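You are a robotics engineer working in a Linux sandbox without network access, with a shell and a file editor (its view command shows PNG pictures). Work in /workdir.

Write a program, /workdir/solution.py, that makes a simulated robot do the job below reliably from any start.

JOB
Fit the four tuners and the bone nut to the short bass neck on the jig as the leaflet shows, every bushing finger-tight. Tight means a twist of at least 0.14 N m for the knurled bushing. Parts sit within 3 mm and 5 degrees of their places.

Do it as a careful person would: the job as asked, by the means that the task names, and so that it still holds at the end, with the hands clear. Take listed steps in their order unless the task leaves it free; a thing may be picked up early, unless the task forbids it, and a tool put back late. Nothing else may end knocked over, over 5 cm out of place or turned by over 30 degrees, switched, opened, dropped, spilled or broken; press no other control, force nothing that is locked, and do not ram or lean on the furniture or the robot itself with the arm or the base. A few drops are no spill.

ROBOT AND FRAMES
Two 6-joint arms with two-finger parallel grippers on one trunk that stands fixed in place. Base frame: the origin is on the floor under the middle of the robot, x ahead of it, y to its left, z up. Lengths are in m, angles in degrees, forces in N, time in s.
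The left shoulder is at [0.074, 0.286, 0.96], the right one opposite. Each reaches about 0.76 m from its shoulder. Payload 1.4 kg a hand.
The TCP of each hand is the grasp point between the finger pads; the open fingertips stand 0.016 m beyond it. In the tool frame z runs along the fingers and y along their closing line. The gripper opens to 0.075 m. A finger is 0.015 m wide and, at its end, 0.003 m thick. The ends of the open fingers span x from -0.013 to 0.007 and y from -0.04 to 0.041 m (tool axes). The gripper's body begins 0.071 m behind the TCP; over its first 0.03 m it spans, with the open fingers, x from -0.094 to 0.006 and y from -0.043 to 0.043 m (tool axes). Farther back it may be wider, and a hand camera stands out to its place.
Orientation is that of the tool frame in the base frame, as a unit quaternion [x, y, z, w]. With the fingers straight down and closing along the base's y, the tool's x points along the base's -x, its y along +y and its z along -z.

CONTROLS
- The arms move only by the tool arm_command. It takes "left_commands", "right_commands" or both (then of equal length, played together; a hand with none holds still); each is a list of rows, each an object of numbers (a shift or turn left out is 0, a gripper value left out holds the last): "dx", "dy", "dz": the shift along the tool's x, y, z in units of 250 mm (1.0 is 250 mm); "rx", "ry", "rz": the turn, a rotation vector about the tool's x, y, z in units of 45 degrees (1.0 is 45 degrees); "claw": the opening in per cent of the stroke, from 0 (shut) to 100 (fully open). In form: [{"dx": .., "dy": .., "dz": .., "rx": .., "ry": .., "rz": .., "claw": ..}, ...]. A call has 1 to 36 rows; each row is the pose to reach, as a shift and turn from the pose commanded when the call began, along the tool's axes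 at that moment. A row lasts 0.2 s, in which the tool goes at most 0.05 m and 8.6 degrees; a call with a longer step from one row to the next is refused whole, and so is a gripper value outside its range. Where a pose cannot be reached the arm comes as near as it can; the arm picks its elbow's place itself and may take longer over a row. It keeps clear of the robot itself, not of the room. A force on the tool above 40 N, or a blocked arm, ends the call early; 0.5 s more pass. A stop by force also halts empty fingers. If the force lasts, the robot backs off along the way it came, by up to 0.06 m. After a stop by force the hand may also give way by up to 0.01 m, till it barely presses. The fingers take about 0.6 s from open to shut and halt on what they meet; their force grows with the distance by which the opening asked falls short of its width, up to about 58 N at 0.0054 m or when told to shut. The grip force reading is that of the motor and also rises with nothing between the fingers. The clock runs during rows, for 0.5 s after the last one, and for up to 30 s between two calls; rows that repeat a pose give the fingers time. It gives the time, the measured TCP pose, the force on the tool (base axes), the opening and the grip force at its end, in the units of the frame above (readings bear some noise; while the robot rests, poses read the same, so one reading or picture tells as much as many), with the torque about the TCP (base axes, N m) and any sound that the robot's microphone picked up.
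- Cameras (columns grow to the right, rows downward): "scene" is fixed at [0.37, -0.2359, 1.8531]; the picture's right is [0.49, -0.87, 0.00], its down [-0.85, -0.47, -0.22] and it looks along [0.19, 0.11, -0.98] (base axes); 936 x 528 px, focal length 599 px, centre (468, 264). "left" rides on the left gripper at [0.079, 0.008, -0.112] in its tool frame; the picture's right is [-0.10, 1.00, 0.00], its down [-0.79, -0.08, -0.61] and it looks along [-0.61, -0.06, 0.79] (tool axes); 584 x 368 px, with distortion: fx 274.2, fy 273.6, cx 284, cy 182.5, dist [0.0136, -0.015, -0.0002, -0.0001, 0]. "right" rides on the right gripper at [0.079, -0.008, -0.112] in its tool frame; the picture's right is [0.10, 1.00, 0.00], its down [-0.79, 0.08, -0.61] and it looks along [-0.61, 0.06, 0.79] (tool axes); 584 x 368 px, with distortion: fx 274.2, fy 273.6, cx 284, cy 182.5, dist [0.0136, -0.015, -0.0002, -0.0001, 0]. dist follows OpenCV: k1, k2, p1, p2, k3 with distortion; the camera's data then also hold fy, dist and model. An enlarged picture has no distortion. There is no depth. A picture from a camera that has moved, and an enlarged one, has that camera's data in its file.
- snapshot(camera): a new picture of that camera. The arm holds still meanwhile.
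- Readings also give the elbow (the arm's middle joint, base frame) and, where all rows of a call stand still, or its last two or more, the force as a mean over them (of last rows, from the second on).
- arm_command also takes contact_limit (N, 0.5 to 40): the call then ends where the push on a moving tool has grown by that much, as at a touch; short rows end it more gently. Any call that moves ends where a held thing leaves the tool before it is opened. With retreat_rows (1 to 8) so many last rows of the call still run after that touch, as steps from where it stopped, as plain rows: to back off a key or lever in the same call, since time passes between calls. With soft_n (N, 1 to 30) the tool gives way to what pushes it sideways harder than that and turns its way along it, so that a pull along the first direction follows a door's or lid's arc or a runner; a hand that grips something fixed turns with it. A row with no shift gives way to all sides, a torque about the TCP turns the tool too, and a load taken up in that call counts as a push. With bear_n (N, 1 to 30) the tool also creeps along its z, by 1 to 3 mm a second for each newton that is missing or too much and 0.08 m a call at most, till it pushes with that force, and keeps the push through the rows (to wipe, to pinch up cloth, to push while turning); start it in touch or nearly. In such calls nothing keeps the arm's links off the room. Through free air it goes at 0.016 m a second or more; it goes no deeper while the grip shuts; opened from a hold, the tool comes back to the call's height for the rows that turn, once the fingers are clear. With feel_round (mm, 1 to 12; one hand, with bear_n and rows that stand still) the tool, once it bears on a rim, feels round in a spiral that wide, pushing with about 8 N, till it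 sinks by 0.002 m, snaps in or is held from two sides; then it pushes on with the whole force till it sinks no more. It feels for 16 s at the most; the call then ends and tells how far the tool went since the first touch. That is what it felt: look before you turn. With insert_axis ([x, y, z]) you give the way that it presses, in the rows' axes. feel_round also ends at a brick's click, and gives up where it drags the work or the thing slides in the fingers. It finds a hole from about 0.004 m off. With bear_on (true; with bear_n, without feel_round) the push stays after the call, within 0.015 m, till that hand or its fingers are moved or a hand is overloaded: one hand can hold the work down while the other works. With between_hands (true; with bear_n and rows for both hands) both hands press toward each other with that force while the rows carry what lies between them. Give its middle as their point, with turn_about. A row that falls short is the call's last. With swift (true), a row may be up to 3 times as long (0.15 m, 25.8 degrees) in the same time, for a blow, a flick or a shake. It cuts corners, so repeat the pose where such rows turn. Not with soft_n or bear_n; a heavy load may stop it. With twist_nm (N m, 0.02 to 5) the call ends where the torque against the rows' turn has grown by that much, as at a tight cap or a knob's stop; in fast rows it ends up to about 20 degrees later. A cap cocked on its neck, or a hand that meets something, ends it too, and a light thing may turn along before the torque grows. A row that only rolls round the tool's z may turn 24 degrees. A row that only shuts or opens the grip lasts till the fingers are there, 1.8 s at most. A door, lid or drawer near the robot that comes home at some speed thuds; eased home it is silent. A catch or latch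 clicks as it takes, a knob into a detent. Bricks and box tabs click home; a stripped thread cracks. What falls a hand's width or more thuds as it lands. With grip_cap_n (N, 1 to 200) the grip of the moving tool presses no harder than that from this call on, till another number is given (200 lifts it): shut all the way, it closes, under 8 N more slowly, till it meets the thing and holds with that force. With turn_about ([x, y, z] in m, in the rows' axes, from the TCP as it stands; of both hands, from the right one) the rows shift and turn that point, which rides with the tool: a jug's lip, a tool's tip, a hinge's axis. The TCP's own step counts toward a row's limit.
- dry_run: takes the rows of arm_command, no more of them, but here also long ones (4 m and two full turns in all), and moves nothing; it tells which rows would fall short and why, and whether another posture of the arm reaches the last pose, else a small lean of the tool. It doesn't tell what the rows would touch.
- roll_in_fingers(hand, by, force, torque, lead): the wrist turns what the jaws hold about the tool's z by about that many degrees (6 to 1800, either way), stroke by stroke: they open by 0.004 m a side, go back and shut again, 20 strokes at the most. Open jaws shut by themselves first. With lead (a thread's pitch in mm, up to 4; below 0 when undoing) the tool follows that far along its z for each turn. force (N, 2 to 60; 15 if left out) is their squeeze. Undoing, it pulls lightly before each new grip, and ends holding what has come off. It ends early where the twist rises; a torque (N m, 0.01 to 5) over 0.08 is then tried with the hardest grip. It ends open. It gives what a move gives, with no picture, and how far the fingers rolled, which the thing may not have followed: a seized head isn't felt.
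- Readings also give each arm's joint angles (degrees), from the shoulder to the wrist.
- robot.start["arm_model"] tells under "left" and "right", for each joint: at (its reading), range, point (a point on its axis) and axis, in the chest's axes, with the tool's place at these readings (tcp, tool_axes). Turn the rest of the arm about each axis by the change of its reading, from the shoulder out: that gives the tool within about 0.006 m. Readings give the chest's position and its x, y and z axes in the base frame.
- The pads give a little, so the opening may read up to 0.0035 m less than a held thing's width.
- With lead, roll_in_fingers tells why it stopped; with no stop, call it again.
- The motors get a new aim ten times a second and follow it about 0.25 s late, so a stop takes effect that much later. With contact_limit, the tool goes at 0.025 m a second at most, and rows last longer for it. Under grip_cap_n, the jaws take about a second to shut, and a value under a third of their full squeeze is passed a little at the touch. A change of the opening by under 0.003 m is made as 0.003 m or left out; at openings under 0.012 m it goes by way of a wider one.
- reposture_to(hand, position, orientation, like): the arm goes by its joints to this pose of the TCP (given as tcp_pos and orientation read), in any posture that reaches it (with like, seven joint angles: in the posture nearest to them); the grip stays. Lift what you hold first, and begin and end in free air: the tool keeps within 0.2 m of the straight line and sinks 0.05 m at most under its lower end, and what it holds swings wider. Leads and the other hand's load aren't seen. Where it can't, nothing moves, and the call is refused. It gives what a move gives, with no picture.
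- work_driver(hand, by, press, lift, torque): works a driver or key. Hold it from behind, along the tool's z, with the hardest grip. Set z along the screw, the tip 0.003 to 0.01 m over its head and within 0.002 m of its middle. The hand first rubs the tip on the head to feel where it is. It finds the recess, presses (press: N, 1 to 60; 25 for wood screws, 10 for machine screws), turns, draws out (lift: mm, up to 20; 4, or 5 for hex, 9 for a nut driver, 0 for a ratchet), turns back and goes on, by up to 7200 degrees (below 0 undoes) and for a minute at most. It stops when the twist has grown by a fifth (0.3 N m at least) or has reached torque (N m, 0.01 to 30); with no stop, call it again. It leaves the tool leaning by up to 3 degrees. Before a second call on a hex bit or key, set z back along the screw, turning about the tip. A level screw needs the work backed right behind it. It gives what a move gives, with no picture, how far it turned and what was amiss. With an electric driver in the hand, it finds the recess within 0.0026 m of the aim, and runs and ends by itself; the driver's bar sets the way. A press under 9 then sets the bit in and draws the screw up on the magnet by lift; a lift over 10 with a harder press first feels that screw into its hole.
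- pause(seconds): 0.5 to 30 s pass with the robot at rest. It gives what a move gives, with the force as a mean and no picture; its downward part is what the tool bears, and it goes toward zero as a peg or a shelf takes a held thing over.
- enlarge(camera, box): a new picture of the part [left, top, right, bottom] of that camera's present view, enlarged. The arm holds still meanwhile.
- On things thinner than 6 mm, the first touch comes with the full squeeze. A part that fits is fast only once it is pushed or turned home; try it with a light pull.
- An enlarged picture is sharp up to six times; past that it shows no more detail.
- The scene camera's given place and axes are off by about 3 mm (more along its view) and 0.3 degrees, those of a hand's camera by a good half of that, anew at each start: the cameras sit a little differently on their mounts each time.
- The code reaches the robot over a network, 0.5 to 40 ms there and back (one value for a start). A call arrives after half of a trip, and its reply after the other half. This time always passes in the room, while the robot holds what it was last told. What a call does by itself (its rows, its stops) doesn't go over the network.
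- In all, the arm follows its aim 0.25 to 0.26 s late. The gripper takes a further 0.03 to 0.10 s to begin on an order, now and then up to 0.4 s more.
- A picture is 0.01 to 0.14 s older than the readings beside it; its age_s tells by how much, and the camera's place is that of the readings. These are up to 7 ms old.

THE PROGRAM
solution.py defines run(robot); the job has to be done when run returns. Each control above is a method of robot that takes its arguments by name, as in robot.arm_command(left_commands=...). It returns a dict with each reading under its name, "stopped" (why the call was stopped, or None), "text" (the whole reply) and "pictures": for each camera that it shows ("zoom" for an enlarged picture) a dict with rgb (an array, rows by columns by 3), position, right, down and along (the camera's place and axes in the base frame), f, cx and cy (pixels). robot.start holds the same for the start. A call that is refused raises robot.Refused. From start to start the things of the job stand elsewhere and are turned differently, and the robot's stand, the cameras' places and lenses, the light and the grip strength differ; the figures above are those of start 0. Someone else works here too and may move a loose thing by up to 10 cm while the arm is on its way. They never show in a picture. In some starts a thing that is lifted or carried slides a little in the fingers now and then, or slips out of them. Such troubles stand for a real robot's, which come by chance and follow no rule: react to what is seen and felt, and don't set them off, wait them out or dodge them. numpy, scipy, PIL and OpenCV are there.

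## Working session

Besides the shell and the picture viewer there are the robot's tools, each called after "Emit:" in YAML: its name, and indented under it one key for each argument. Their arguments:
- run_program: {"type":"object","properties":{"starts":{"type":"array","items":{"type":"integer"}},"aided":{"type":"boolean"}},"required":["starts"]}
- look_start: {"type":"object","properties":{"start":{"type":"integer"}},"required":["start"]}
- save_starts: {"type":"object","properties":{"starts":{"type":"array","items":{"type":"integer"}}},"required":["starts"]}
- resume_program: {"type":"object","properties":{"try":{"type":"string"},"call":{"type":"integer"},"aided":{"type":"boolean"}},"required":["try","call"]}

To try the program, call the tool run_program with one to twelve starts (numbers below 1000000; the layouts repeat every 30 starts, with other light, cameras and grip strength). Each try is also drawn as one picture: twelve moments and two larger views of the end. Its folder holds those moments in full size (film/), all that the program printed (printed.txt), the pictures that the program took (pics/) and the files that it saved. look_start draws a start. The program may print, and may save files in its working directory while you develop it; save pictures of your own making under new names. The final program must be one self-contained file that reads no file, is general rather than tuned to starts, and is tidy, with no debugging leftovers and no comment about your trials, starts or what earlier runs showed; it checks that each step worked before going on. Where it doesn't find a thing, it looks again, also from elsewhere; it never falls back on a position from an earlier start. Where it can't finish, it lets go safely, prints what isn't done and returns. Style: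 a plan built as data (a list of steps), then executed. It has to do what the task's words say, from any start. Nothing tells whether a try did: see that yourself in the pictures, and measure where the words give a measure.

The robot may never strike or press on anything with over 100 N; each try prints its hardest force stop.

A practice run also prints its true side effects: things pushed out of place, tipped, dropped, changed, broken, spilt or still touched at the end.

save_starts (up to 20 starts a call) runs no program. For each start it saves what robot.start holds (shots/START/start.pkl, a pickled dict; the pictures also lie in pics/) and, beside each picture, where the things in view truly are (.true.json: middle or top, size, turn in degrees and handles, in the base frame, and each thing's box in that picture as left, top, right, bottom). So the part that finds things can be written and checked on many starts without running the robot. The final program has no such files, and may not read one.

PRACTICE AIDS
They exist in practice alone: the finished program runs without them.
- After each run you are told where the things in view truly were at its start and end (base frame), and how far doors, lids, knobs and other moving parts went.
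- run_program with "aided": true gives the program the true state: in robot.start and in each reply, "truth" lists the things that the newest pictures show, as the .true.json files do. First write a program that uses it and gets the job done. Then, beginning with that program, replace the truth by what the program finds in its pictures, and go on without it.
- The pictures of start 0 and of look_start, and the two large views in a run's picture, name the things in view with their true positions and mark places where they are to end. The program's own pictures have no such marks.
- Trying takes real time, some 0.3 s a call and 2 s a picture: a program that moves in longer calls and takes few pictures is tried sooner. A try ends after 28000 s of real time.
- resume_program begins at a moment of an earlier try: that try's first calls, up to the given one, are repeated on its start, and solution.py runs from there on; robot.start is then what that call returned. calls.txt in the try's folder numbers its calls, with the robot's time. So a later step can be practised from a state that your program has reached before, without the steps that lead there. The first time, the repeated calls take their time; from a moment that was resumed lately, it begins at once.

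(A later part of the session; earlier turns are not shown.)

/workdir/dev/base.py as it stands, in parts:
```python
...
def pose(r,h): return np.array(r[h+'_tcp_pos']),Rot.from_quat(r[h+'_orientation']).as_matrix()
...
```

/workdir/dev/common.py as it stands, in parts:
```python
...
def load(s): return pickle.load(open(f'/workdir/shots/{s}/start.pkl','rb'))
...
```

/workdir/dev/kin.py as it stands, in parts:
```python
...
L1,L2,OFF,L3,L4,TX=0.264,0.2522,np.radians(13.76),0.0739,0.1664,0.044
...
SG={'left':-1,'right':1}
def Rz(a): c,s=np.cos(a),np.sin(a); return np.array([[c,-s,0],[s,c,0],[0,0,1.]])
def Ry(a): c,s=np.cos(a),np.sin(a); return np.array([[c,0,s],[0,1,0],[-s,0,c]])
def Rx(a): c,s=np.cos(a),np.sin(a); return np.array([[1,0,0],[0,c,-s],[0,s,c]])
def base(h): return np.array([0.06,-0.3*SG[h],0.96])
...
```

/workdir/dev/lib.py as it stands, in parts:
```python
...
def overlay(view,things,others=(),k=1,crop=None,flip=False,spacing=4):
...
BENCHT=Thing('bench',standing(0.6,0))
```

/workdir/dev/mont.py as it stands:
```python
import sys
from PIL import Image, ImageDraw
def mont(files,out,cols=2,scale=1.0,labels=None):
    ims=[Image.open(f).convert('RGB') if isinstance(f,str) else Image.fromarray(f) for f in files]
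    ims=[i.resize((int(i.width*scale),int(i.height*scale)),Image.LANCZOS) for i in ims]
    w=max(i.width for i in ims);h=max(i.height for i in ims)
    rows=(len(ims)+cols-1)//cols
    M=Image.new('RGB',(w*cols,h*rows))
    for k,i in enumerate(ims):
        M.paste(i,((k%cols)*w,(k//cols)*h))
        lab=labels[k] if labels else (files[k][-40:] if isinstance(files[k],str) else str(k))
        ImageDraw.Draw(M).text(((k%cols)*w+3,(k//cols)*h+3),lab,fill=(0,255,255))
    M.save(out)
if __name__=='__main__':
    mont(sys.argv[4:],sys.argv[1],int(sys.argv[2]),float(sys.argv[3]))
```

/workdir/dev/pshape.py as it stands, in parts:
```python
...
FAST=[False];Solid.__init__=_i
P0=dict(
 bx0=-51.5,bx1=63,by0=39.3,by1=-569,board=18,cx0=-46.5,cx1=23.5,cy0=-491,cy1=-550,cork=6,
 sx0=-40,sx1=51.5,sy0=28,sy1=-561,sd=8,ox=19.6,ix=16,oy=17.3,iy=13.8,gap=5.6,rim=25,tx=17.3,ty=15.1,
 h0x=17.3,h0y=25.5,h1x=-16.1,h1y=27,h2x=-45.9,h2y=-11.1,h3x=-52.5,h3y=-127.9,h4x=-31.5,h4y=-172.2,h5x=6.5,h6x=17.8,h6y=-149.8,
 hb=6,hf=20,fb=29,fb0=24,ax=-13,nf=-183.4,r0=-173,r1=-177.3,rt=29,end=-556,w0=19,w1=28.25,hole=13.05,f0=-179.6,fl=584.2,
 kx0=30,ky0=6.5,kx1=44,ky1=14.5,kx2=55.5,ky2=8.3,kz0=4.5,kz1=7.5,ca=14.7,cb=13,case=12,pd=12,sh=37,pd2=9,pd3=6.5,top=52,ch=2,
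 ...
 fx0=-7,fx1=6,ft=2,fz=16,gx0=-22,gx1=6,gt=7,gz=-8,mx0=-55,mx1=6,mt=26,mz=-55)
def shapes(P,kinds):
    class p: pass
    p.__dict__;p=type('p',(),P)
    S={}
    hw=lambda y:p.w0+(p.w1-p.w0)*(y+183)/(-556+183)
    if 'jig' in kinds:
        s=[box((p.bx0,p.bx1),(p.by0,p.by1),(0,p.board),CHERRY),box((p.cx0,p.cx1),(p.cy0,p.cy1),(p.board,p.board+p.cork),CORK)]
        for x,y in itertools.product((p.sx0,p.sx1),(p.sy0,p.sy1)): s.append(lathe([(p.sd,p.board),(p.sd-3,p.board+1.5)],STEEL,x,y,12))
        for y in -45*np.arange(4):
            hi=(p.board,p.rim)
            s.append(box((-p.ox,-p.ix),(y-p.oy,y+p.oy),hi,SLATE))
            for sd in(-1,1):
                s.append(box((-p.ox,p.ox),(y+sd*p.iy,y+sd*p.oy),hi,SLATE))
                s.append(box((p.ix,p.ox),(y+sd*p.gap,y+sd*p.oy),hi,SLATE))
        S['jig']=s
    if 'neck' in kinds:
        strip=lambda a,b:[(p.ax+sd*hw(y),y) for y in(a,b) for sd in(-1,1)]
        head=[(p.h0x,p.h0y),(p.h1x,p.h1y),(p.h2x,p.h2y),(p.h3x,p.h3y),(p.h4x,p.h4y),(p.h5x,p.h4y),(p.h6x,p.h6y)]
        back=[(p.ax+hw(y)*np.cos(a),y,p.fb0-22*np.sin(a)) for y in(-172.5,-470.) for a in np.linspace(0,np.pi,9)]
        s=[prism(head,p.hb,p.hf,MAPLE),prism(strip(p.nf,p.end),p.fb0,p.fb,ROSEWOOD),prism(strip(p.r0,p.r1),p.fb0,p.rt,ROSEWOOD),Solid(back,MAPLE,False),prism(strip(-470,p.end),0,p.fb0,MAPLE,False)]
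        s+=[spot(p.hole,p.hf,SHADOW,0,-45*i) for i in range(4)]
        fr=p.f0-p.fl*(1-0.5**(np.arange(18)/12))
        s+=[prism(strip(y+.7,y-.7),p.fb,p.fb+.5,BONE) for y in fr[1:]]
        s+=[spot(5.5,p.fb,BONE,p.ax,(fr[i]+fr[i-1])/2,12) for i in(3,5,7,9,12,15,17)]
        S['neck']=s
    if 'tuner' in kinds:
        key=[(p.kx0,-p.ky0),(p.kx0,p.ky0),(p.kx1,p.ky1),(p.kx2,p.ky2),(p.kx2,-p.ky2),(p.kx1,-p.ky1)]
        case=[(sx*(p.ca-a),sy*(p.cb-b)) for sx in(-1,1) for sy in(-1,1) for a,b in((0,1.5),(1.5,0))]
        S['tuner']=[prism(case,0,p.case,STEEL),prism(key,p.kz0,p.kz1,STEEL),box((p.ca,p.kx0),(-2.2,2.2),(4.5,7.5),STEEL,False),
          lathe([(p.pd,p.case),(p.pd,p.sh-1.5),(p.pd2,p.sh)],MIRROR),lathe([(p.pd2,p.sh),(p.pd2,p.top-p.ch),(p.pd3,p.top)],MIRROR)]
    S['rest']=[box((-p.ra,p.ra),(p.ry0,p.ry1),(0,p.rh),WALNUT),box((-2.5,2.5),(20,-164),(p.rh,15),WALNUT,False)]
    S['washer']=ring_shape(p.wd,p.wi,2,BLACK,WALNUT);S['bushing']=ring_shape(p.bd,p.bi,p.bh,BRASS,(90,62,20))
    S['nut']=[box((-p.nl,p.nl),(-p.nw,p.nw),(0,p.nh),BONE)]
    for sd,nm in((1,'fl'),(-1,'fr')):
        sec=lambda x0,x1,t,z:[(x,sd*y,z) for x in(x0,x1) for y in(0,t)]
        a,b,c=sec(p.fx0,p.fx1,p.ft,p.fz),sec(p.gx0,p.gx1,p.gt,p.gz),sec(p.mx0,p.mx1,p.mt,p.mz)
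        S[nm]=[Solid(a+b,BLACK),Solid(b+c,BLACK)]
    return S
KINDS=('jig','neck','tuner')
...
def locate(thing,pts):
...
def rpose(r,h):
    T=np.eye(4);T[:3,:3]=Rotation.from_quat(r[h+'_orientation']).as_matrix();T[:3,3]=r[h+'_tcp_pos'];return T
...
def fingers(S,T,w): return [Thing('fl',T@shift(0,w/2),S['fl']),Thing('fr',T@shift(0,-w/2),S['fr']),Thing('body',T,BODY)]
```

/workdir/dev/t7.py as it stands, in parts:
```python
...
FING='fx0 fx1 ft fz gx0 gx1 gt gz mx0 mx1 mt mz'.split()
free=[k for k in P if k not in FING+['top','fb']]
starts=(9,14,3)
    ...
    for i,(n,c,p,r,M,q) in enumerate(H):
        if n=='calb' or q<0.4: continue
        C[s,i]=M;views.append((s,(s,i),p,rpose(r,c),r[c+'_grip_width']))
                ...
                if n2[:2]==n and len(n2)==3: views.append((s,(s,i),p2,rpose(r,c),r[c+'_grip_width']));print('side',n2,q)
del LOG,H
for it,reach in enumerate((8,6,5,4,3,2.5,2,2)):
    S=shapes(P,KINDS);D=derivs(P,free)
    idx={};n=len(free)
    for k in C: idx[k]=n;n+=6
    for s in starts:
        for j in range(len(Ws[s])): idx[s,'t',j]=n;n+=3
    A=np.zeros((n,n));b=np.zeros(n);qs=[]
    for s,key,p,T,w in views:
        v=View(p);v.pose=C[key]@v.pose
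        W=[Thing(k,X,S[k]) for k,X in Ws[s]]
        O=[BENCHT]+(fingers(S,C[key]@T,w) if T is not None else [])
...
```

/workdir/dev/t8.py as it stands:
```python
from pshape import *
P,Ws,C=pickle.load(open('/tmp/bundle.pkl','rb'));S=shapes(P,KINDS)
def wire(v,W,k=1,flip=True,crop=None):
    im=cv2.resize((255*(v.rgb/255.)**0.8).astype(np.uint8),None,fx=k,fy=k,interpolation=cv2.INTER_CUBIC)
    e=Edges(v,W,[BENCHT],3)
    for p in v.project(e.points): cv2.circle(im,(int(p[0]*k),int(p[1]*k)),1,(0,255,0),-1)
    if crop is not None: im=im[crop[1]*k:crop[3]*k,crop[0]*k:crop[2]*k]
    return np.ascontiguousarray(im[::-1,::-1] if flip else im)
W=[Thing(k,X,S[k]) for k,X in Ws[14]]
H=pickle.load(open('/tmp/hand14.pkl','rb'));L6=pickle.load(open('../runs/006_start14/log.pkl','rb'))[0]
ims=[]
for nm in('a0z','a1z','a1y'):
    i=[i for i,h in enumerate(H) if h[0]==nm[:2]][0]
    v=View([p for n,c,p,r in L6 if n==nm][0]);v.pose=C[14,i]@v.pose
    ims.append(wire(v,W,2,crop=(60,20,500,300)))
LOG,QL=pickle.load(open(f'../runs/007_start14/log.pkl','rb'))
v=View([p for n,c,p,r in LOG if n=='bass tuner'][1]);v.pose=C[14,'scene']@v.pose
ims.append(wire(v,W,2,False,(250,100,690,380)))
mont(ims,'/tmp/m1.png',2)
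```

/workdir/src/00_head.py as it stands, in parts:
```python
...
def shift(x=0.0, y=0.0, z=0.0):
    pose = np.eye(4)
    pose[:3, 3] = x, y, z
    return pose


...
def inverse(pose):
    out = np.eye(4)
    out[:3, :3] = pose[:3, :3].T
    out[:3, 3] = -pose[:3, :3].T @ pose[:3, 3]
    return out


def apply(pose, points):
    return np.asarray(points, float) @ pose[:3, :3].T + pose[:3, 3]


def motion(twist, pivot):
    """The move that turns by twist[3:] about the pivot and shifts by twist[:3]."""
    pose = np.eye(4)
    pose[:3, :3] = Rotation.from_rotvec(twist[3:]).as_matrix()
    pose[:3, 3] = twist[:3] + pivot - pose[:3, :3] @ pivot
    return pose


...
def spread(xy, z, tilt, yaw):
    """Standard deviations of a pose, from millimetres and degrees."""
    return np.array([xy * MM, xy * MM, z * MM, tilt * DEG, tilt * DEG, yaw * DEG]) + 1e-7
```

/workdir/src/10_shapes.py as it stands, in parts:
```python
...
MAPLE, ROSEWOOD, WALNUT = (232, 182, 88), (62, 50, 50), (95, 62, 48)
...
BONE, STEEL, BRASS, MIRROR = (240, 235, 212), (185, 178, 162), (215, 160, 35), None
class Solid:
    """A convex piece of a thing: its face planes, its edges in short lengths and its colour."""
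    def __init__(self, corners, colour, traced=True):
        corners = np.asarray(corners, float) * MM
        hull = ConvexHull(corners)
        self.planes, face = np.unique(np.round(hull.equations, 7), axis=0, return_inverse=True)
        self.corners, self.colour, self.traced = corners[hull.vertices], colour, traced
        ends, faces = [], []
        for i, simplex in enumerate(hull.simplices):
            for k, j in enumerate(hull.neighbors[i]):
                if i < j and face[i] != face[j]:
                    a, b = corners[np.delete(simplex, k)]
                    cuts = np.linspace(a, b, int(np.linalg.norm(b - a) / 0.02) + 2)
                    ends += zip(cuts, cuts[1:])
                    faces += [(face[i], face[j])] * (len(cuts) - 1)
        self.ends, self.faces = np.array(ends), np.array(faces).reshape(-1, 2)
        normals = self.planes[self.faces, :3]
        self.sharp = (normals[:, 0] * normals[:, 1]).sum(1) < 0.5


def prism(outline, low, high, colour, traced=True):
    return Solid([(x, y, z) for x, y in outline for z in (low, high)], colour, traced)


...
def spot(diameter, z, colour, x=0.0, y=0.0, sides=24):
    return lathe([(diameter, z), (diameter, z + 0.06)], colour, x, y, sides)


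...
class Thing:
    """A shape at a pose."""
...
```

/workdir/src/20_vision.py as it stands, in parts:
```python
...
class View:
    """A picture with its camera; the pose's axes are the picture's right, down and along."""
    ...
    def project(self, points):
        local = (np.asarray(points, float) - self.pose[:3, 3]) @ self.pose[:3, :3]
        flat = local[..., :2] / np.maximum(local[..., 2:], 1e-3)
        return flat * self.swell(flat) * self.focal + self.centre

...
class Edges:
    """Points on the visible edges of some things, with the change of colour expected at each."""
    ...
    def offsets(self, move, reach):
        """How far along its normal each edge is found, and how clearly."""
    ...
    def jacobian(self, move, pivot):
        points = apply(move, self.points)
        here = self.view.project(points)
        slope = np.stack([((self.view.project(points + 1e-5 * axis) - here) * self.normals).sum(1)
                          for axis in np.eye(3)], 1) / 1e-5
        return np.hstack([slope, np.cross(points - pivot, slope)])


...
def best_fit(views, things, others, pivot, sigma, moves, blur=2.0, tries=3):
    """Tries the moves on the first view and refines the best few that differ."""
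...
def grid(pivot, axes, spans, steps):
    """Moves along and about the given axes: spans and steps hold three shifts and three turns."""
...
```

View /tmp/m1.png

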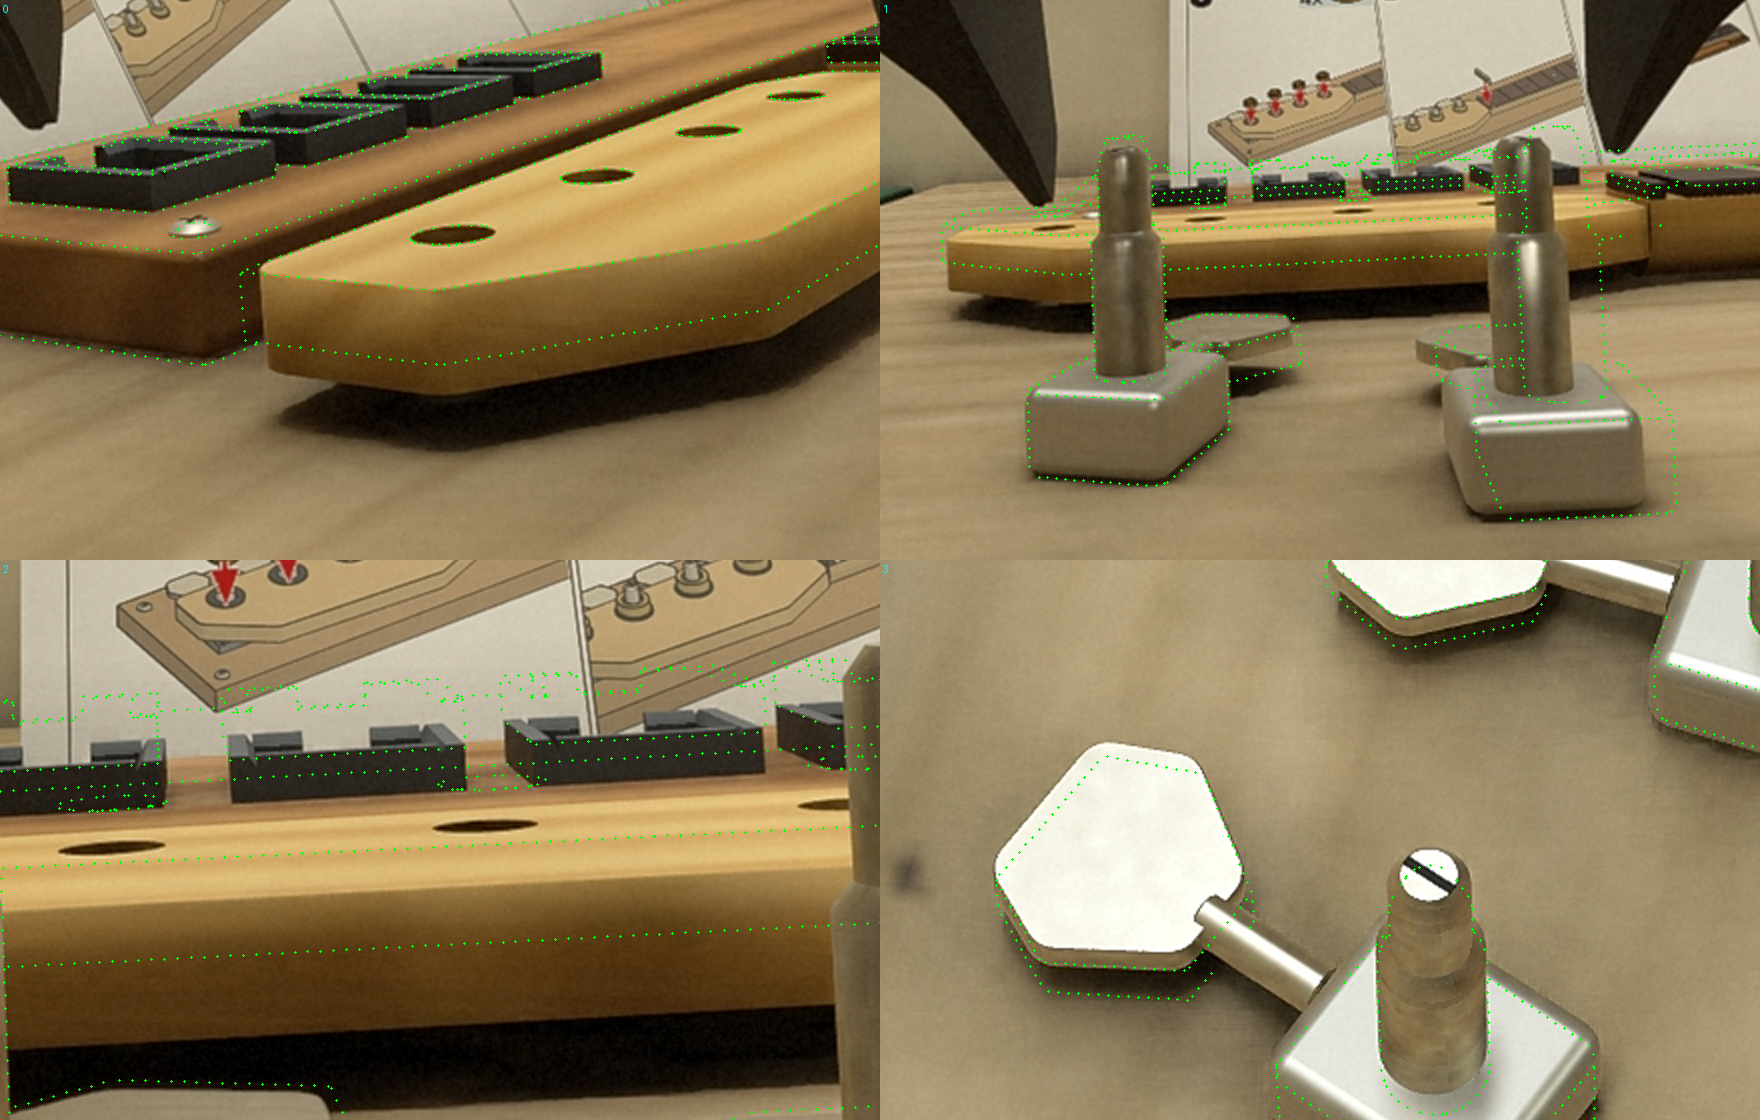

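```bash
cd /workdir && python - <<'E'
import re
p='src/10_shapes.py';s=open(p).read()
s=s.replace('''                if i < j and face[i] != face[j]:
''','''                underneath = min(self.planes[face[i], 2], self.planes[face[j], 2]) < -0.9
                if i < j and face[i] != face[j] and not (underneath and traced == "upper"):
''')
open(p,'w').write(s)
p='dev/pshape.py';s=open(p).read()
s=s.replace("prism(head,p.hb,p.hf,MAPLE)","prism(head,p.hf-14,p.hf,MAPLE,'upper')").replace("prism(key,p.kz0,p.kz1,STEEL)","prism(key,p.kz1-4.5,p.kz1,STEEL,'upper')")
s=s.replace("(p.pd3,p.top)],MIRROR)]","(p.pd3,p.top)],MIRROR),spot(p.pd3,p.top,STEEL,sides=16)]")
s=s.replace("head=[(p.h0x,p.h0y),","head=[(p.h6x,p.h0y-4),(p.h6x-4,p.h0y),")
s=s.replace("def shapes(P","P0.update(bx0=-52.2,bx1=62.6,by0=40,cork=5,h0y=27.9,h1y=27.7,h2y=-10,h3y=-125,h3x=-52,hf=22,ax=-12,nf=-183,r0=-172,r1=-177,end=-554.5,f0=-180,fl=583,kz1=9.5,ca=14.5,cb=12.3,case=13,ky2=9.5,kx2=55,pd3=6,rh=6,bd=20.3,nh=10.5,ch=2.5)\ndef shapes(P",1)
open(p,'w').write(s)
p='dev/t7.py';s=open(p).read()
s=s.replace("if n=='calb' or","if n in('calb','a1') or").replace("['top','fb']","['top','fb','hb','kz0','tx','ty','h0x']")
open(p,'w').write(s)
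E
cd dev && python t7.py | tail -2 && sed -i "s/for nm in('a0z','a1z','a1y'):/for nm in('a0z',):/; s/^v=View(\[p for n,c,p,r in LOG if n=='bass tuner'\]\[1\]).*/v=View([p for n,c,p,r in LOG if n=='bass tuner'][1]);v.pose=C[14,'scene']@v.pose/" t8.py && python t8.py
```

```text
7 0.8037498469958514 0.1469850985023534
bx0=-52.2 bx1=62.5 by0=40.0 by1=-569.1 board=18.1 cx0=-46.9 cx1=22.8 cy0=-490.0 cy1=-549.5 cork=5.5 sx0=-40.6 sx1=50.6 sy0=28.2 sy1=-560.3 sd=7.4 ox=19.5 ix=16.0 oy=17.4 iy=13.5 gap=5.5 rim=24.9 h0y=27.7 h1x=-15.8 h1y=27.8 h2x=-45.9 h2y=-9.9 h3x=-52.0 h3y=-124.8 h4x=-30.6 h4y=-172.5 h5x=6.4 h6x=17.8 h6y=-150.0 hf=22.2 fb0=24.3 ax=-11.9 nf=-182.9 r0=-172.0 r1=-177.0 rt=28.9 end=-554.6 w0=18.9 w1=27.9 hole=12.9 f0=-180.0 fl=583.2 kx0=30.3 ky0=5.9 kx1=44.1 ky1=14.7 kx2=54.8 ky2=9.8 kz1=11.6 ca=13.9 cb=11.0 case=13.0 pd=11.8 sh=38.0? pd2=9.0 pd3=6.1 ch=3.1? ra=21.8 ry0=24.5? ry1=-224.5? rh=5.8 wd=24.0 wi=12.7 bd=20.3 bi=13.6 bh=8.9 nl=18.8 nw=2.4 nh=10.2
```

View /tmp/m1.png

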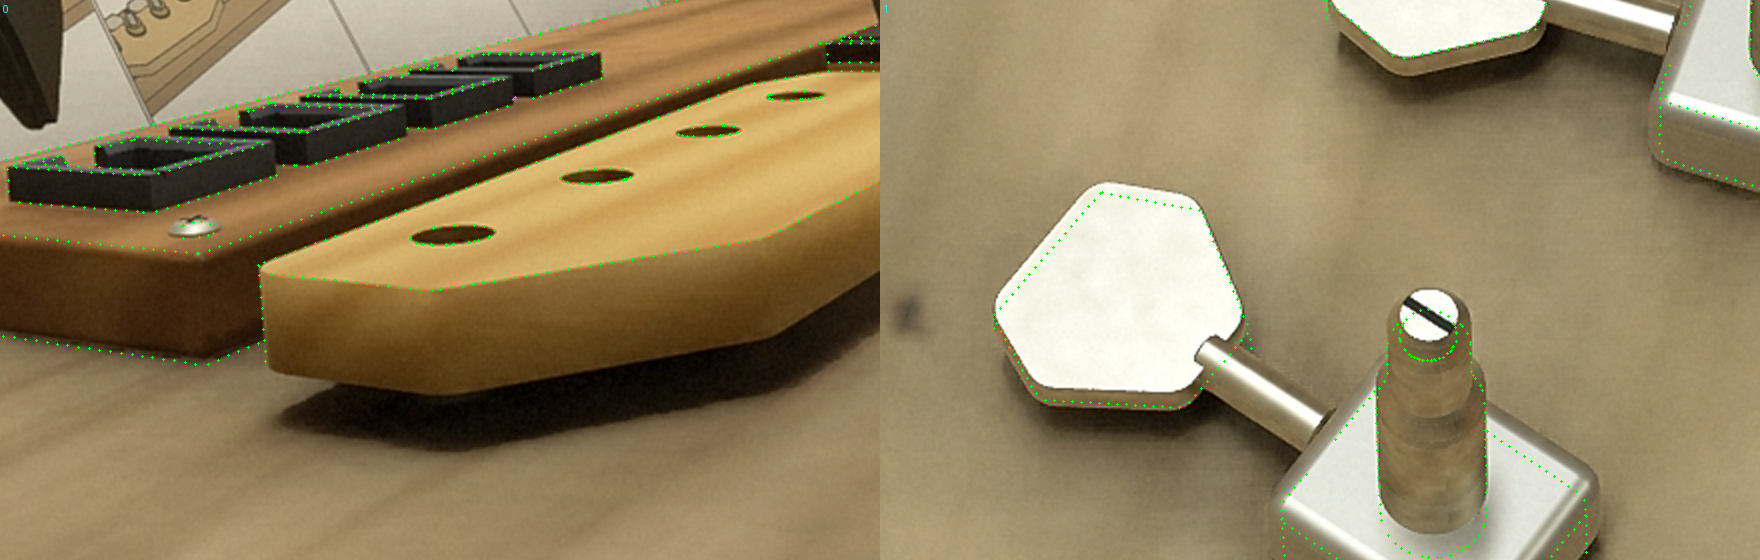

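```bash
cd /workdir && python - <<'E'
p='dev/pshape.py';s=open(p).read()
s=s.replace("        S['tuner']=[prism(case,0,p.case,STEEL),","""        rb=[(sx*(p.ca-a),sy*(p.cb-b),z) for sx in(-1,1) for sy in(-1,1) for a,b,z in((0,2,1),(2,0,1),(0,2,p.case-2),(2,0,p.case-2),(1,2,0),(2,1,0),(.6,2,p.case-.6),(2,.6,p.case-.6),(2,2,p.case))]
        S['tuner']=[Solid(rb,STEEL),box((-p.ca+p.ins,p.ca-p.ins),(-p.cb+p.ins,p.cb-p.ins),(p.case,p.case+.06),(225,222,212)),""")
s=s.replace("def shapes(P","P0.update(ins=1.2,ca=15,cb=12.8,kz1=9.0,ch=3,sh=38,wi=12.7,bi=13.6,ix=16,iy=13.5,gap=5.5,ox=19.5,oy=17.4,sx0=-40.6,sx1=50.6,sy0=28.2,sy1=-560.3,sd=7.4,cx0=-47,cx1=23,cy0=-490,cy1=-549.5,hole=13)\ndef shapes(P",1)
s=s.replace("p.kz1-4.5","p.kz1-3.5")
open(p,'w').write(s)
p='dev/t7.py';s=open(p).read()
s=s.replace("del LOG,H\n","""del LOG,H
_,Ws,C0=pickle.load(open('/tmp/bundle.pkl','rb'));C.update({k:v for k,v in C0.items() if k in C});S=shapes(P,KINDS)
for s in starts:
    V=[View(p) for ss,key,p,T,w in views if key==(s,'scene')]
    for v in V: v.pose=C[s,'scene']@v.pose
    for X in Ws[s]:
        if X[0] in('tuner','washer'):
            t=Thing(X[0],X[1],S[X[0]]);v=min(V,key=lambda v:np.linalg.norm(v.project(t.place)-v.size/2))
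            f=best_fit([v],[t],[BENCHT] if X[0]=='tuner' else [Thing(k,x,S[k]) for k,x in Ws[s] if k=='rest'],t.place,spread(5,0,0,4),grid(t.place,np.eye(3),[.006,.006,0,0,0,6*DEG],[.0005,.0005,0,0,0,1.5*DEG]),2,5)
            X[1]=f.move@X[1];print(X[0],gap(X[1],t.pose)[:2]*1000,'%.2f'%f.quality,end='; ')
""").replace("(8,6,5,4,3,2.5,2,2)","(5,4,3,2.5,2,2)")
open(p,'w').write(s)
E
cd dev && python t7.py | tail -7 && python t8.py
```

```text
tuner [-0.06 -0.05] 0.46; washer [ 0.01 -0.02] 0.86; tuner [-0.02 -0.09] 0.49; washer [ 0.01 -0.01] 0.82; tuner [-0.03  0.25] 0.43; washer [ 0.01 -0.01] 0.76; tuner [-0.06 -0.46] 0.49; washer [ 0.01 -0.  ] 0.76; tuner [-0.05  0.19] 0.45; washer [0.01 0.1 ] 0.55; tuner [ 0.53 -2.7 ] 0.50; washer [0.02 0.02] 0.54; tuner [-0.02 -0.33] 0.53; washer [0.03 0.03] 0.49; tuner [ 0.09 -0.1 ] 0.54; washer [ 0.01 -0.02] 0.54; tuner [-0.1   0.38] 0.55; washer [ 0.98 -3.02] 0.31; tuner [0.05 0.44] 0.54; washer [-4.21 -3.12] 0.31; tuner [-0.06 -0.05] 0.51; washer [-4.44 -2.67] 0.30; tuner [-0.08 -0.07] 0.49; washer [-5.23 -0.4 ] 0.29; 0 0.7577393125675098 0.8002460565073752
1 0.7925575732520251 0.8044906767759205
2 0.7995652310035649 0.5742831448463305
3 0.8048332901811792 0.31218809685138266
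4 0.8054762980472093 0.1320005586402761
5 0.8050369661252774 0.10404306226825076
bx0=-52.2 bx1=62.6 by0=40.0 by1=-569.2 board=18.0 cx0=-46.9 cx1=22.9? cy0=-490.0 cy1=-549.4 cork=5.5 sx0=-40.8 sx1=50.6 sy0=28.0 sy1=-560.3 sd=7.0 ox=19.5 ix=16.1 oy=17.4 iy=13.5 gap=5.5 rim=24.9 h0y=27.7 h1x=-15.9 h1y=27.8 h2x=-46.0 h2y=-9.9 h3x=-52.0 h3y=-124.8 h4x=-31.1 h4y=-171.6 h5x=6.9 h6x=17.8 h6y=-150.0 hf=22.2 fb0=24.3 ax=-11.9 nf=-182.8 r0=-172.0 r1=-177.0 rt=28.9 end=-554.4 w0=18.9 w1=28.0 hole=12.9 f0=-180.0 fl=583.1 kx0=30.6 ky0=5.9 kx1=44.3 ky1=14.7 kx2=55.0 ky2=9.8 kz1=11.7 ca=15.6 cb=13.1 case=12.1 pd=11.7 sh=38.3? pd2=9.1 pd3=6.2 ch=2.5 ra=21.8 ry0=24.5? ry1=-224.4? rh=5.8 wd=24.0 wi=12.7 bd=20.3 bi=13.6 bh=8.8 nl=18.8 nw=2.4 nh=10.2 ins=2.2
```

View /tmp/m1.png

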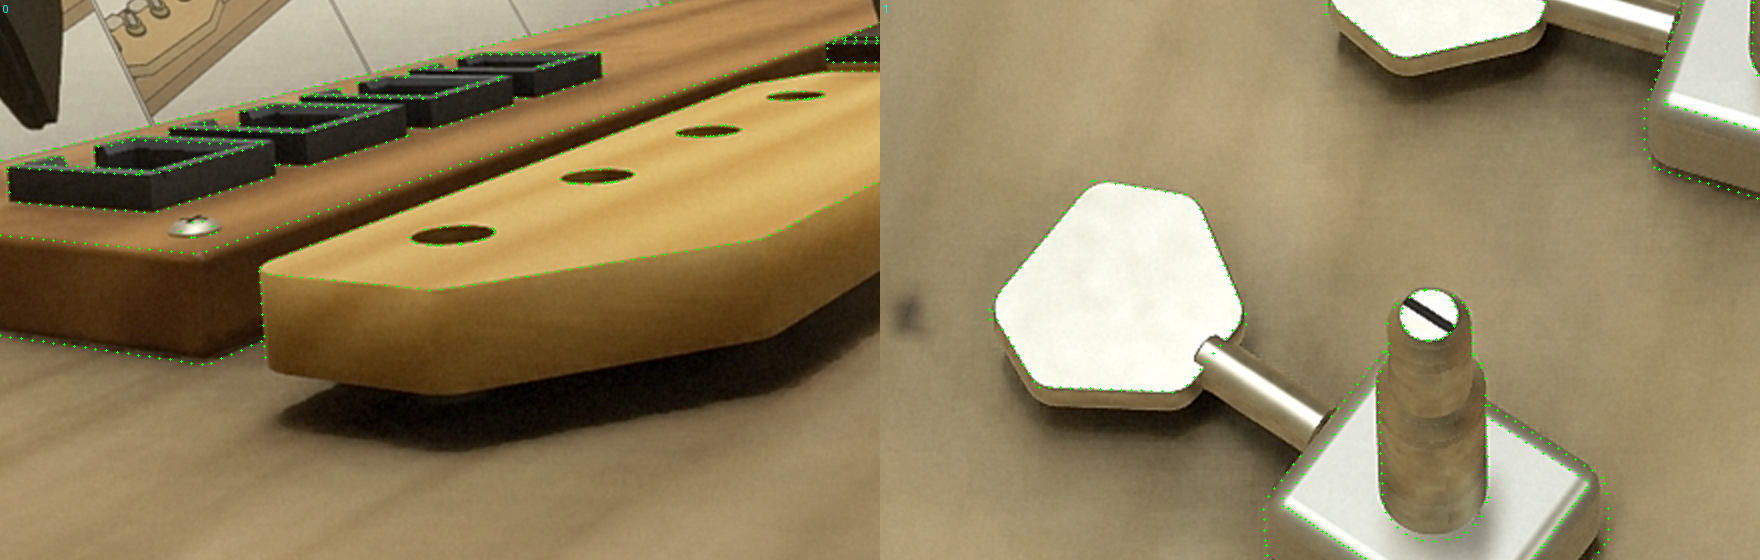

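```bash
cd /workdir && cat > dev/t9.py <<'E'
from pshape import *
P=dict(P0);free='fx0 fx1 ft fz gx0 gx1 gt gz mx0 mx1 mt mz'.split()
views=[];C={}
for s in (9,14,3):
    LOG,QL=pickle.load(open(f'../runs/007_start{s}/log.pkl','rb'))
    for n,c,p,r in LOG:
        if n.startswith('fing'): views.append(((s,c),p,rpose(r,c),r[c+'_grip_width']));C[s,c]=np.eye(4)
for s in range(20):
    r=pickle.load(open(f'../shots/{s}/start.pkl','rb'))
    for c in('left','right'): views.append(((s,c),r['pictures'][c],rpose(r,c),r[c+'_grip_width']));C[s,c]=np.eye(4)
for it,reach in enumerate((8,6,5,4,3,2.5,2,2)):
    S=shapes(P,());FAST[0]=True;A0=shapes(P,());D={k:[np.array([shapes(dict(P,**{n:P[n]+1}),())[k][j].raw-A0[k][j].raw for n in free]) for j in range(2)] for k in('fl','fr')};FAST[0]=False
    idx={k:len(free)+6*i for i,k in enumerate(C)};n=len(free)+6*len(C);A=np.zeros((n,n));b=np.zeros(n);qs=[]
    for key,p,T,w in views:
        v=View(p);v.pose=C[key]@inverse(T)@v.pose
        W=fingers(S,np.eye(4),w);e=Edges(v,W[:2],W[2:])
        rr=reach if v.focal[0]>500 else min(reach,4)
        f,c=e.offsets(np.eye(4),rr);wt=c/(1+(f/(0.6*rr))**2)**2*(e.points[:,2]>-0.045);qs.append((c*np.exp(-.5*(f/1.2)**2))[e.points[:,2]>-0.045].mean())
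        J=np.zeros((len(f),n));j6=e.jacobian(np.eye(4),v.pose[:3,3]);J[:,idx[key]:idx[key]+6]=-j6
        for j,t in enumerate(W[:2]):
            m=np.where(e.thing==j)[0]
            if not len(m): continue
            L=locate(t,e.points[m])
            for sj in np.unique(L[:,0]).astype(int):
                mm=L[:,0]==sj;d=D[t.kind][sj];a,bb,tt=L[mm,1].astype(int),L[mm,2].astype(int),L[mm,3]
                J[m[mm],:len(free)]=np.einsum('pik,ik->ip',d[:,a]*(1-tt)[:,None]+d[:,bb]*tt[:,None],j6[m[mm],:3])
        A+=J.T@(J*wt[:,None])/4;b+=J.T@(wt*f)/4
    pr=np.r_[np.ones(len(free))*.3,np.tile(1/np.array([.001]*3+[.002]*3)**2,len(C))]
    cur=np.r_[np.zeros(len(free)),np.concatenate([gap(C[k]@shift(.079,0,-.112),shift(.079,0,-.112)) for k in C])]
    x=np.linalg.solve(A+np.diag(pr),b-pr*cur)
    for i,k in enumerate(free): P[k]+=x[i]
    for k,i in idx.items(): C[k]=motion(x[i:i+6],apply(C[k],[.079,0,-.112]))@C[k]
    print(it,'%.2f %.2f'%(np.mean(qs),np.mean(qs[:36])),end='; ')
print(' '.join('%s=%.1f'%(k,P[k]) for k in free))
G=np.array([gap(C[k]@shift(.079,0,-.112),shift(.079,0,-.112))/np.r_[[MM]*3,[DEG]*3] for k in C]);print(G[:6]);print(G[0::2].mean(0),G[1::2].mean(0),G.std(0))
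ims=[]
for key,p,T,w in views[1:6:2]+views[7:12:2]:
    v=View(p);v.pose=C[key]@inverse(T)@v.pose;W=fingers(S,np.eye(4),w);ims.append(overlay(v,W[:2],W[2:],flip=True,spacing=2))
mont(ims,'/tmp/m1.png',3)
E
cd dev && python t9.py
```

```text
0 0.35 0.27; 1 0.54 0.38; 2 0.63 0.43; 3 0.67 0.45; 4 0.68 0.47; 5 0.70 0.48; 6 0.70 0.49; 7 0.71 0.50; fx0=-5.7 fx1=6.2 ft=2.7 fz=14.1 gx0=-24.9 gx1=6.3 gt=6.7 gz=-10.8 mx0=-50.8 mx1=6.4 mt=26.1 mz=-58.1
[[-0.35 -0.21  1.63  0.2   0.05 -0.04]
 [ 0.01  0.84 -0.88  0.31  0.03  0.13]
 [ 1.15  0.87 -2.83 -0.04 -0.12  0.13]
 [-0.69  0.04  0.7  -0.09 -0.01  0.01]
 [ 0.57 -0.67  0.19 -0.05  0.02  0.03]
 [ 0.4  -1.19  0.26 -0.1  -0.01 -0.02]]
[-0.08 -0.06 -0.01  0.01 -0.01  0.01] [0.08 0.05 0.01 0.   0.   0.  ] [1.04 0.92 1.   0.07 0.03 0.04]
```

View /tmp/m1.png

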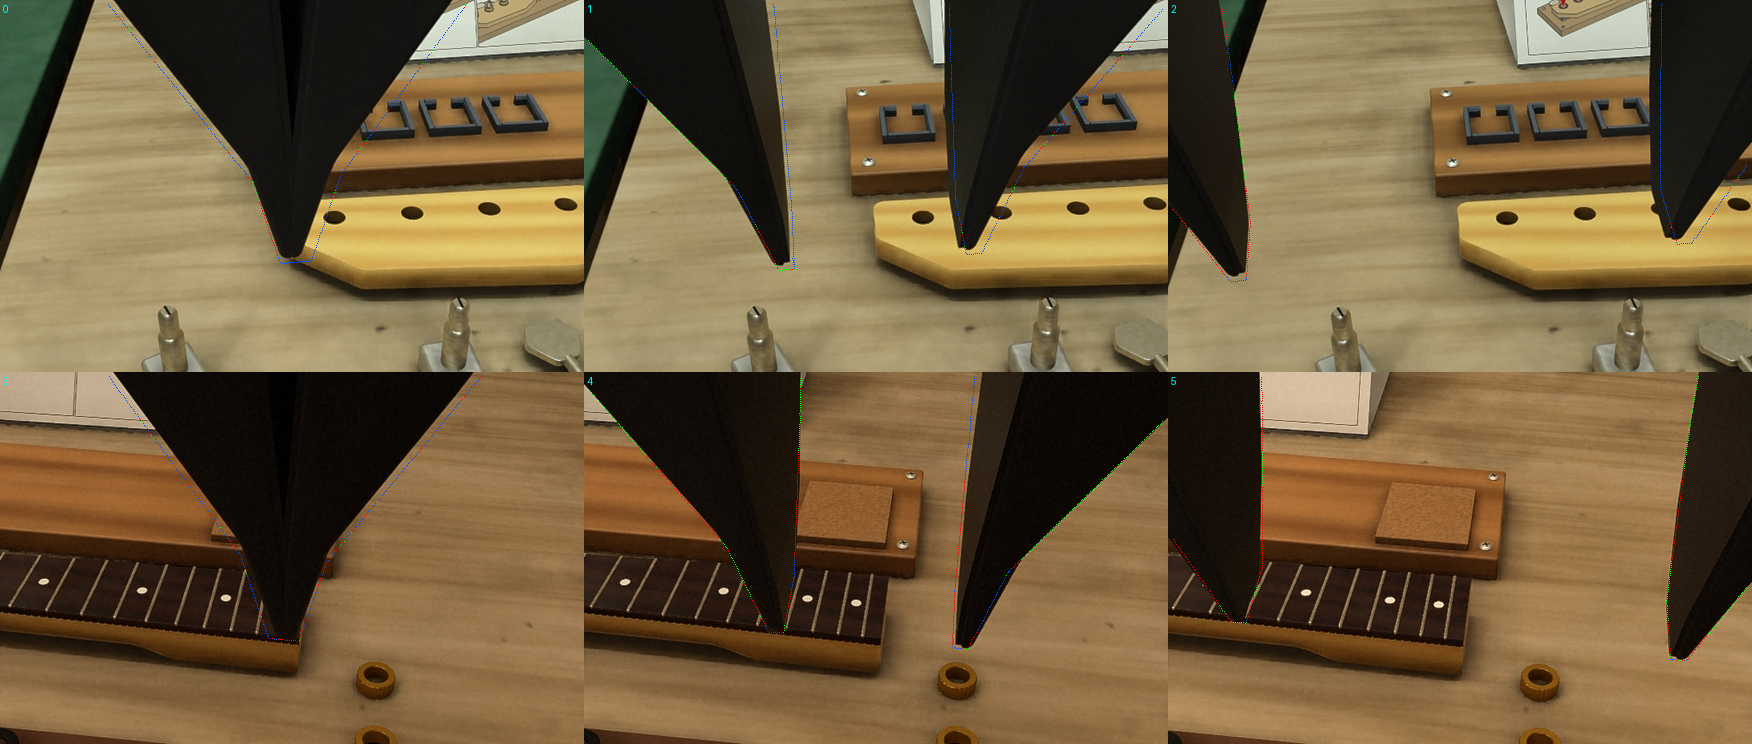

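```bash
cd /workdir/dev && sed -i "s/if n.startswith('fing'):/if n.startswith('fing') and r[c+'_grip_width']>0.01:/; s/(8,6,5,4,3,2.5,2,2)/(12,10,8,6,5,4,3,2.5,2,2)/; s/qs\[:36\]/qs[:24]/" t9.py && python t9.py | tail -8
cat > t10.py <<'E'
# re-measure the hand poses with the refined shapes
from pshape import *
P,Ws,C=pickle.load(open('/tmp/bundle.pkl','rb'));S=shapes(P,KINDS)
s=int(sys.argv[1]);W=[Thing(k,X,S[k]) for k,X in Ws[s]]
LOG,QL=pickle.load(open(f'../runs/007_start{s}/log.pkl','rb'))
out=[]
for n,c,p,r,M,q in pickle.load(open(f'/tmp/hand{s}.pkl','rb')):
    if n[0]=='a': continue
    v=View(p);T=rpose(r,c);v.pose=M@v.pose
    f=Fit([v],W,fingers(S,M@T,r[c+'_grip_width'])+[BENCHT],v.pose[:3,3],spread(12,12,4,4),(4,3,2,1.5));M=inverse(f.move)@M
    qc=[x[2] for x in QL if x[1]==c and x[3]['time_s']==r['time_s']][0]
    out.append(dict(n=n,h=c,T=T,M=M,info=f.information,eye=(M@View(p).pose)[:3,3],q=np.array(r[c+'_joint angles'])[[0,1,3,4,5,6]],qc=qc,quality=f.quality,F=r[c+'_ft_force'],Mo=r[c+'_moment']))
pickle.dump(out,open(f'/tmp/poses{s}.pkl','wb'))
print(s,len(out),min(o['quality'] for o in out))
E
python t10.py 9 & python t10.py 3; wait; python t10.py 14
```

```text
0 0.39 0.34; 1 0.66 0.58; 2 0.78 0.69; 3 0.84 0.75; 4 0.87 0.80; 5 0.88 0.83; 6 0.89 0.84; 7 0.89 0.84; 8 0.88 0.83; 9 0.88 0.83; fx0=-5.9 fx1=5.9 ft=2.9 fz=14.3 gx0=-26.2 gx1=5.9 gt=7.5 gz=-12.3 mx0=-49.9 mx1=6.5 mt=26.1 mz=-58.2
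[[ 1.83 -0.74 -0.76  0.29  0.08  0.01]
 [-0.11  0.9  -0.36  0.16 -0.04  0.23]
 [ 0.98  0.99 -2.67 -0.05 -0.08  0.18]
 [-0.79  0.04  0.75 -0.09  0.01  0.01]
 [ 1.   -0.77  1.16 -0.1  -0.01  0.  ]
 [ 0.33 -1.26  0.35 -0.12 -0.   -0.01]]
[-0.01 -0.08 -0.06  0.01 -0.    0.01] [ 0.01  0.04  0.06 -0.01  0.    0.01] [1.09 0.93 0.97 0.07 0.03 0.05]
3 50 0.5547506137730581
9 50 0.7597480595481318
14 50 0.6993063110096661
```

```bash
cd /workdir/dev && cat > t11.py <<'E'
from lib import *
import kin
from kin import Rz,Ry,Rx,L1,L2,L3,L4,OFF,TX,SG
def chain(h,q):
    q=np.radians(q);s=SG[h];A=[];Pn=[]
    p=kin.base(h);A.append([0,0,s]);Pn.append(p)
    R=Rz(s*q[0]);p=p+R@[0.02,0,0];A.append(R[:,1]);Pn.append(p)
    R=R@Ry(q[1]);p=p+R@[0,0,L1];A.append(R[:,1]);Pn.append(p)
    R=R@Ry(q[2]);p=p+R@Ry(-OFF)@[0,0,L2];A.append(R[:,1]);Pn.append(p)
    R=R@Ry(q[3]);p=p+R@[0,0,L3];A.append(s*R[:,0]);Pn.append(p)
    R=R@Rx(s*(q[4]-np.pi/2));A.append(s*R[:,2]);Pn.append(p);R=R@Rz(s*q[5])
    return np.array(A,float),np.array(Pn),p+R@[TX,0,L4],R
def torques(h,q):
    A,Pn,t,R=chain(h,q)
    ms=[(1,(Pn[1]+Pn[2])/2,1.3),(2,(Pn[2]+Pn[3])/2,0.9),(3,(Pn[3]+Pn[4])/2,0.45),(4,Pn[4]+R@[0,0,.02],0.4),(5,Pn[4]+R@[0.005,0,.08],0.6)]
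    return np.array([sum(A[j]@np.cross(c-Pn[j],[0,0,-9.81*m]) for k,c,m in ms if k>=j) for j in range(6)])
if __name__=='__main__':
  for s in (9,14,3):
    D=pickle.load(open(f'/tmp/poses{s}.pkl','rb'))
    for h in ('left','right'):
        d=[o for o in D if o['h']==h]
        for opt in ('base','back','flex'):
            rows=[];ys=[];Ws=[]
            for o in d:
                A,Pn,t,R=chain(h,o['q']);e=o['eye']
                J=np.vstack([np.cross(A,e-Pn).T,A.T])*DEG
                y=gap(o['M']@shift(*apply(inverse(o['M']),e)),shift(*apply(inverse(o['M']),e)))
                Z=np.zeros((3,3));mount=np.block([[R*MM,Z],[Z,R*DEG]])
                sk=np.cross(np.eye(3),e-[.5,.2,.75]).T
                world=np.block([[np.eye(3)*MM,sk*DEG],[Z,np.eye(3)*DEG]])
                sg=np.sign(o['qc']-o['q']);tau=torques(h,o['q'])
                rows.append(np.hstack([J,J*sg,J*tau,mount,world]));ys.append(y)
                Ws.append(np.linalg.inv(np.linalg.inv(o['info']+1e-3*np.eye(6))+np.diag([.0003]*3+[.0005]*3)**2))
            sd=np.r_[[3]*6,[1e-4 if opt=='base' else .5]*6,[.5 if opt=='flex' else 1e-4]*6,[1]*3,[.15]*3,[4,4,1,.1,.1,.3]]
            A=sum(r.T@w@r for r,w in zip(rows,Ws))+np.diag(sd**-2.);b=sum(r.T@w@y for r,w,y in zip(rows,Ws,ys));x=np.linalg.solve(A,b)
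            res=np.array([y-r@x for r,y in zip(rows,ys)])
            tcp=np.array([r[:3]+np.cross(r[3:],o['T'][:3,3]-o['eye']) for r,o in zip(res,d)])
            print(s,h[0],opt,'tcp rms',tcp.std(0)/MM,'rot',res[:,3:].std(0)/DEG)
        print('   off',x[:6],'back',x[6:12],'\n   flex',x[12:18],'mount',x[18:24],'world',x[24:])
E
python t11.py
```

```text
9 l base tcp rms [0.61 1.24 0.56] rot [0.16 0.09 0.19]
9 l back tcp rms [0.47 0.95 0.42] rot [0.13 0.08 0.12]
9 l flex tcp rms [0.42 0.94 0.33] rot [0.12 0.1  0.12]
   off [ 0.53 -0.48  0.46  0.65  1.17  2.35] back [-0.1  -0.06 -0.01 -0.02 -0.11 -0.05] 
   flex [ 0.    0.06 -0.    0.09  0.04 -0.02] mount [ 2.11 -0.28 -1.54  0.24 -0.03  0.02] world [ 8.94 -4.94  1.84  0.16 -0.62  0.12]
9 r base tcp rms [0.58 1.22 0.69] rot [0.17 0.11 0.16]
9 r back tcp rms [0.44 0.56 0.48] rot [0.12 0.08 0.1 ]
9 r flex tcp rms [0.36 0.56 0.4 ] rot [0.11 0.06 0.09]
   off [-0.02  0.26 -0.25 -0.18  1.01  0.12] back [-0.13 -0.07 -0.03 -0.04 -0.05 -0.06] 
   flex [ 0.    0.03 -0.05  0.32  0.43 -0.09] mount [-0.96  0.   -0.82 -0.04  0.14  0.  ] world [-0.25 -2.54  0.07 -0.11 -0.33  0.1 ]
14 l base tcp rms [0.49 1.08 0.7 ] rot [0.18 0.14 0.17]
14 l back tcp rms [0.43 0.76 0.56] rot [0.17 0.13 0.14]
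14 l flex tcp rms [0.38 0.61 0.58] rot [0.14 0.1  0.11]
   off [-1.28 -0.78  0.85 -0.6  -3.57  0.73] back [-0.11 -0.06 -0.01 -0.02 -0.08 -0.05] 
   flex [ 0.    0.08 -0.05  0.17  0.65  0.03] mount [ 2.21  0.   -4.07 -0.16 -0.31 -0.02] world [ 7.66  3.14  1.99  0.37 -0.85 -0.2 ]
14 r base tcp rms [1.12 1.19 0.9 ] rot [0.18 0.28 0.2 ]
14 r back tcp rms [0.89 0.98 0.79] rot [0.16 0.28 0.16]
14 r flex tcp rms [0.72 0.78 0.6 ] rot [0.15 0.2  0.16]
   off [-0.76 -0.63  1.13 -0.91 -2.5   4.16] back [-0.1  -0.04 -0.03 -0.02 -0.07 -0.05] 
   flex [ 0.    0.08 -0.22  0.41  0.27  0.07] mount [ 0.14  0.7  -0.17  0.05  0.04 -0.01] world [ 1.98 -4.77 -0.06 -0.16 -0.15  0.3 ]
3 l base tcp rms [0.82 1.51 2.17] rot [0.34 0.24 0.29]
3 l back tcp rms [0.74 1.47 2.12] rot [0.32 0.23 0.28]
3 l flex tcp rms [0.61 1.37 2.12] rot [0.32 0.18 0.27]
   off [ 0.27 -0.61  0.59 -0.31  0.93 -0.75] back [-0.1  -0.07 -0.01 -0.01 -0.09 -0.03] 
   flex [ 0.    0.08 -0.11  0.2   0.34  0.11] mount [ 1.79 -0.16  0.24  0.17 -0.2   0.01] world [ 5.07 -6.12  0.33  0.24 -0.76  0.21]
3 r base tcp rms [0.72 1.18 0.48] rot [0.14 0.16 0.13]
3 r back tcp rms [0.59 0.86 0.36] rot [0.12 0.15 0.1 ]
3 r flex tcp rms [0.6  0.73 0.39] rot [0.1  0.13 0.1 ]
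   off [ 0.41  0.14 -0.53 -0.22  2.34 -1.9 ] back [-0.11 -0.06 -0.01 -0.03 -0.1  -0.01] 
   flex [ 0.    0.02  0.08  0.18  0.16 -0.14] mount [-0.23 -0.06  0.38 -0.04 -0.23  0.  ] world [ 1.61 -1.01  0.44 -0.12 -0.28  0.13]
```

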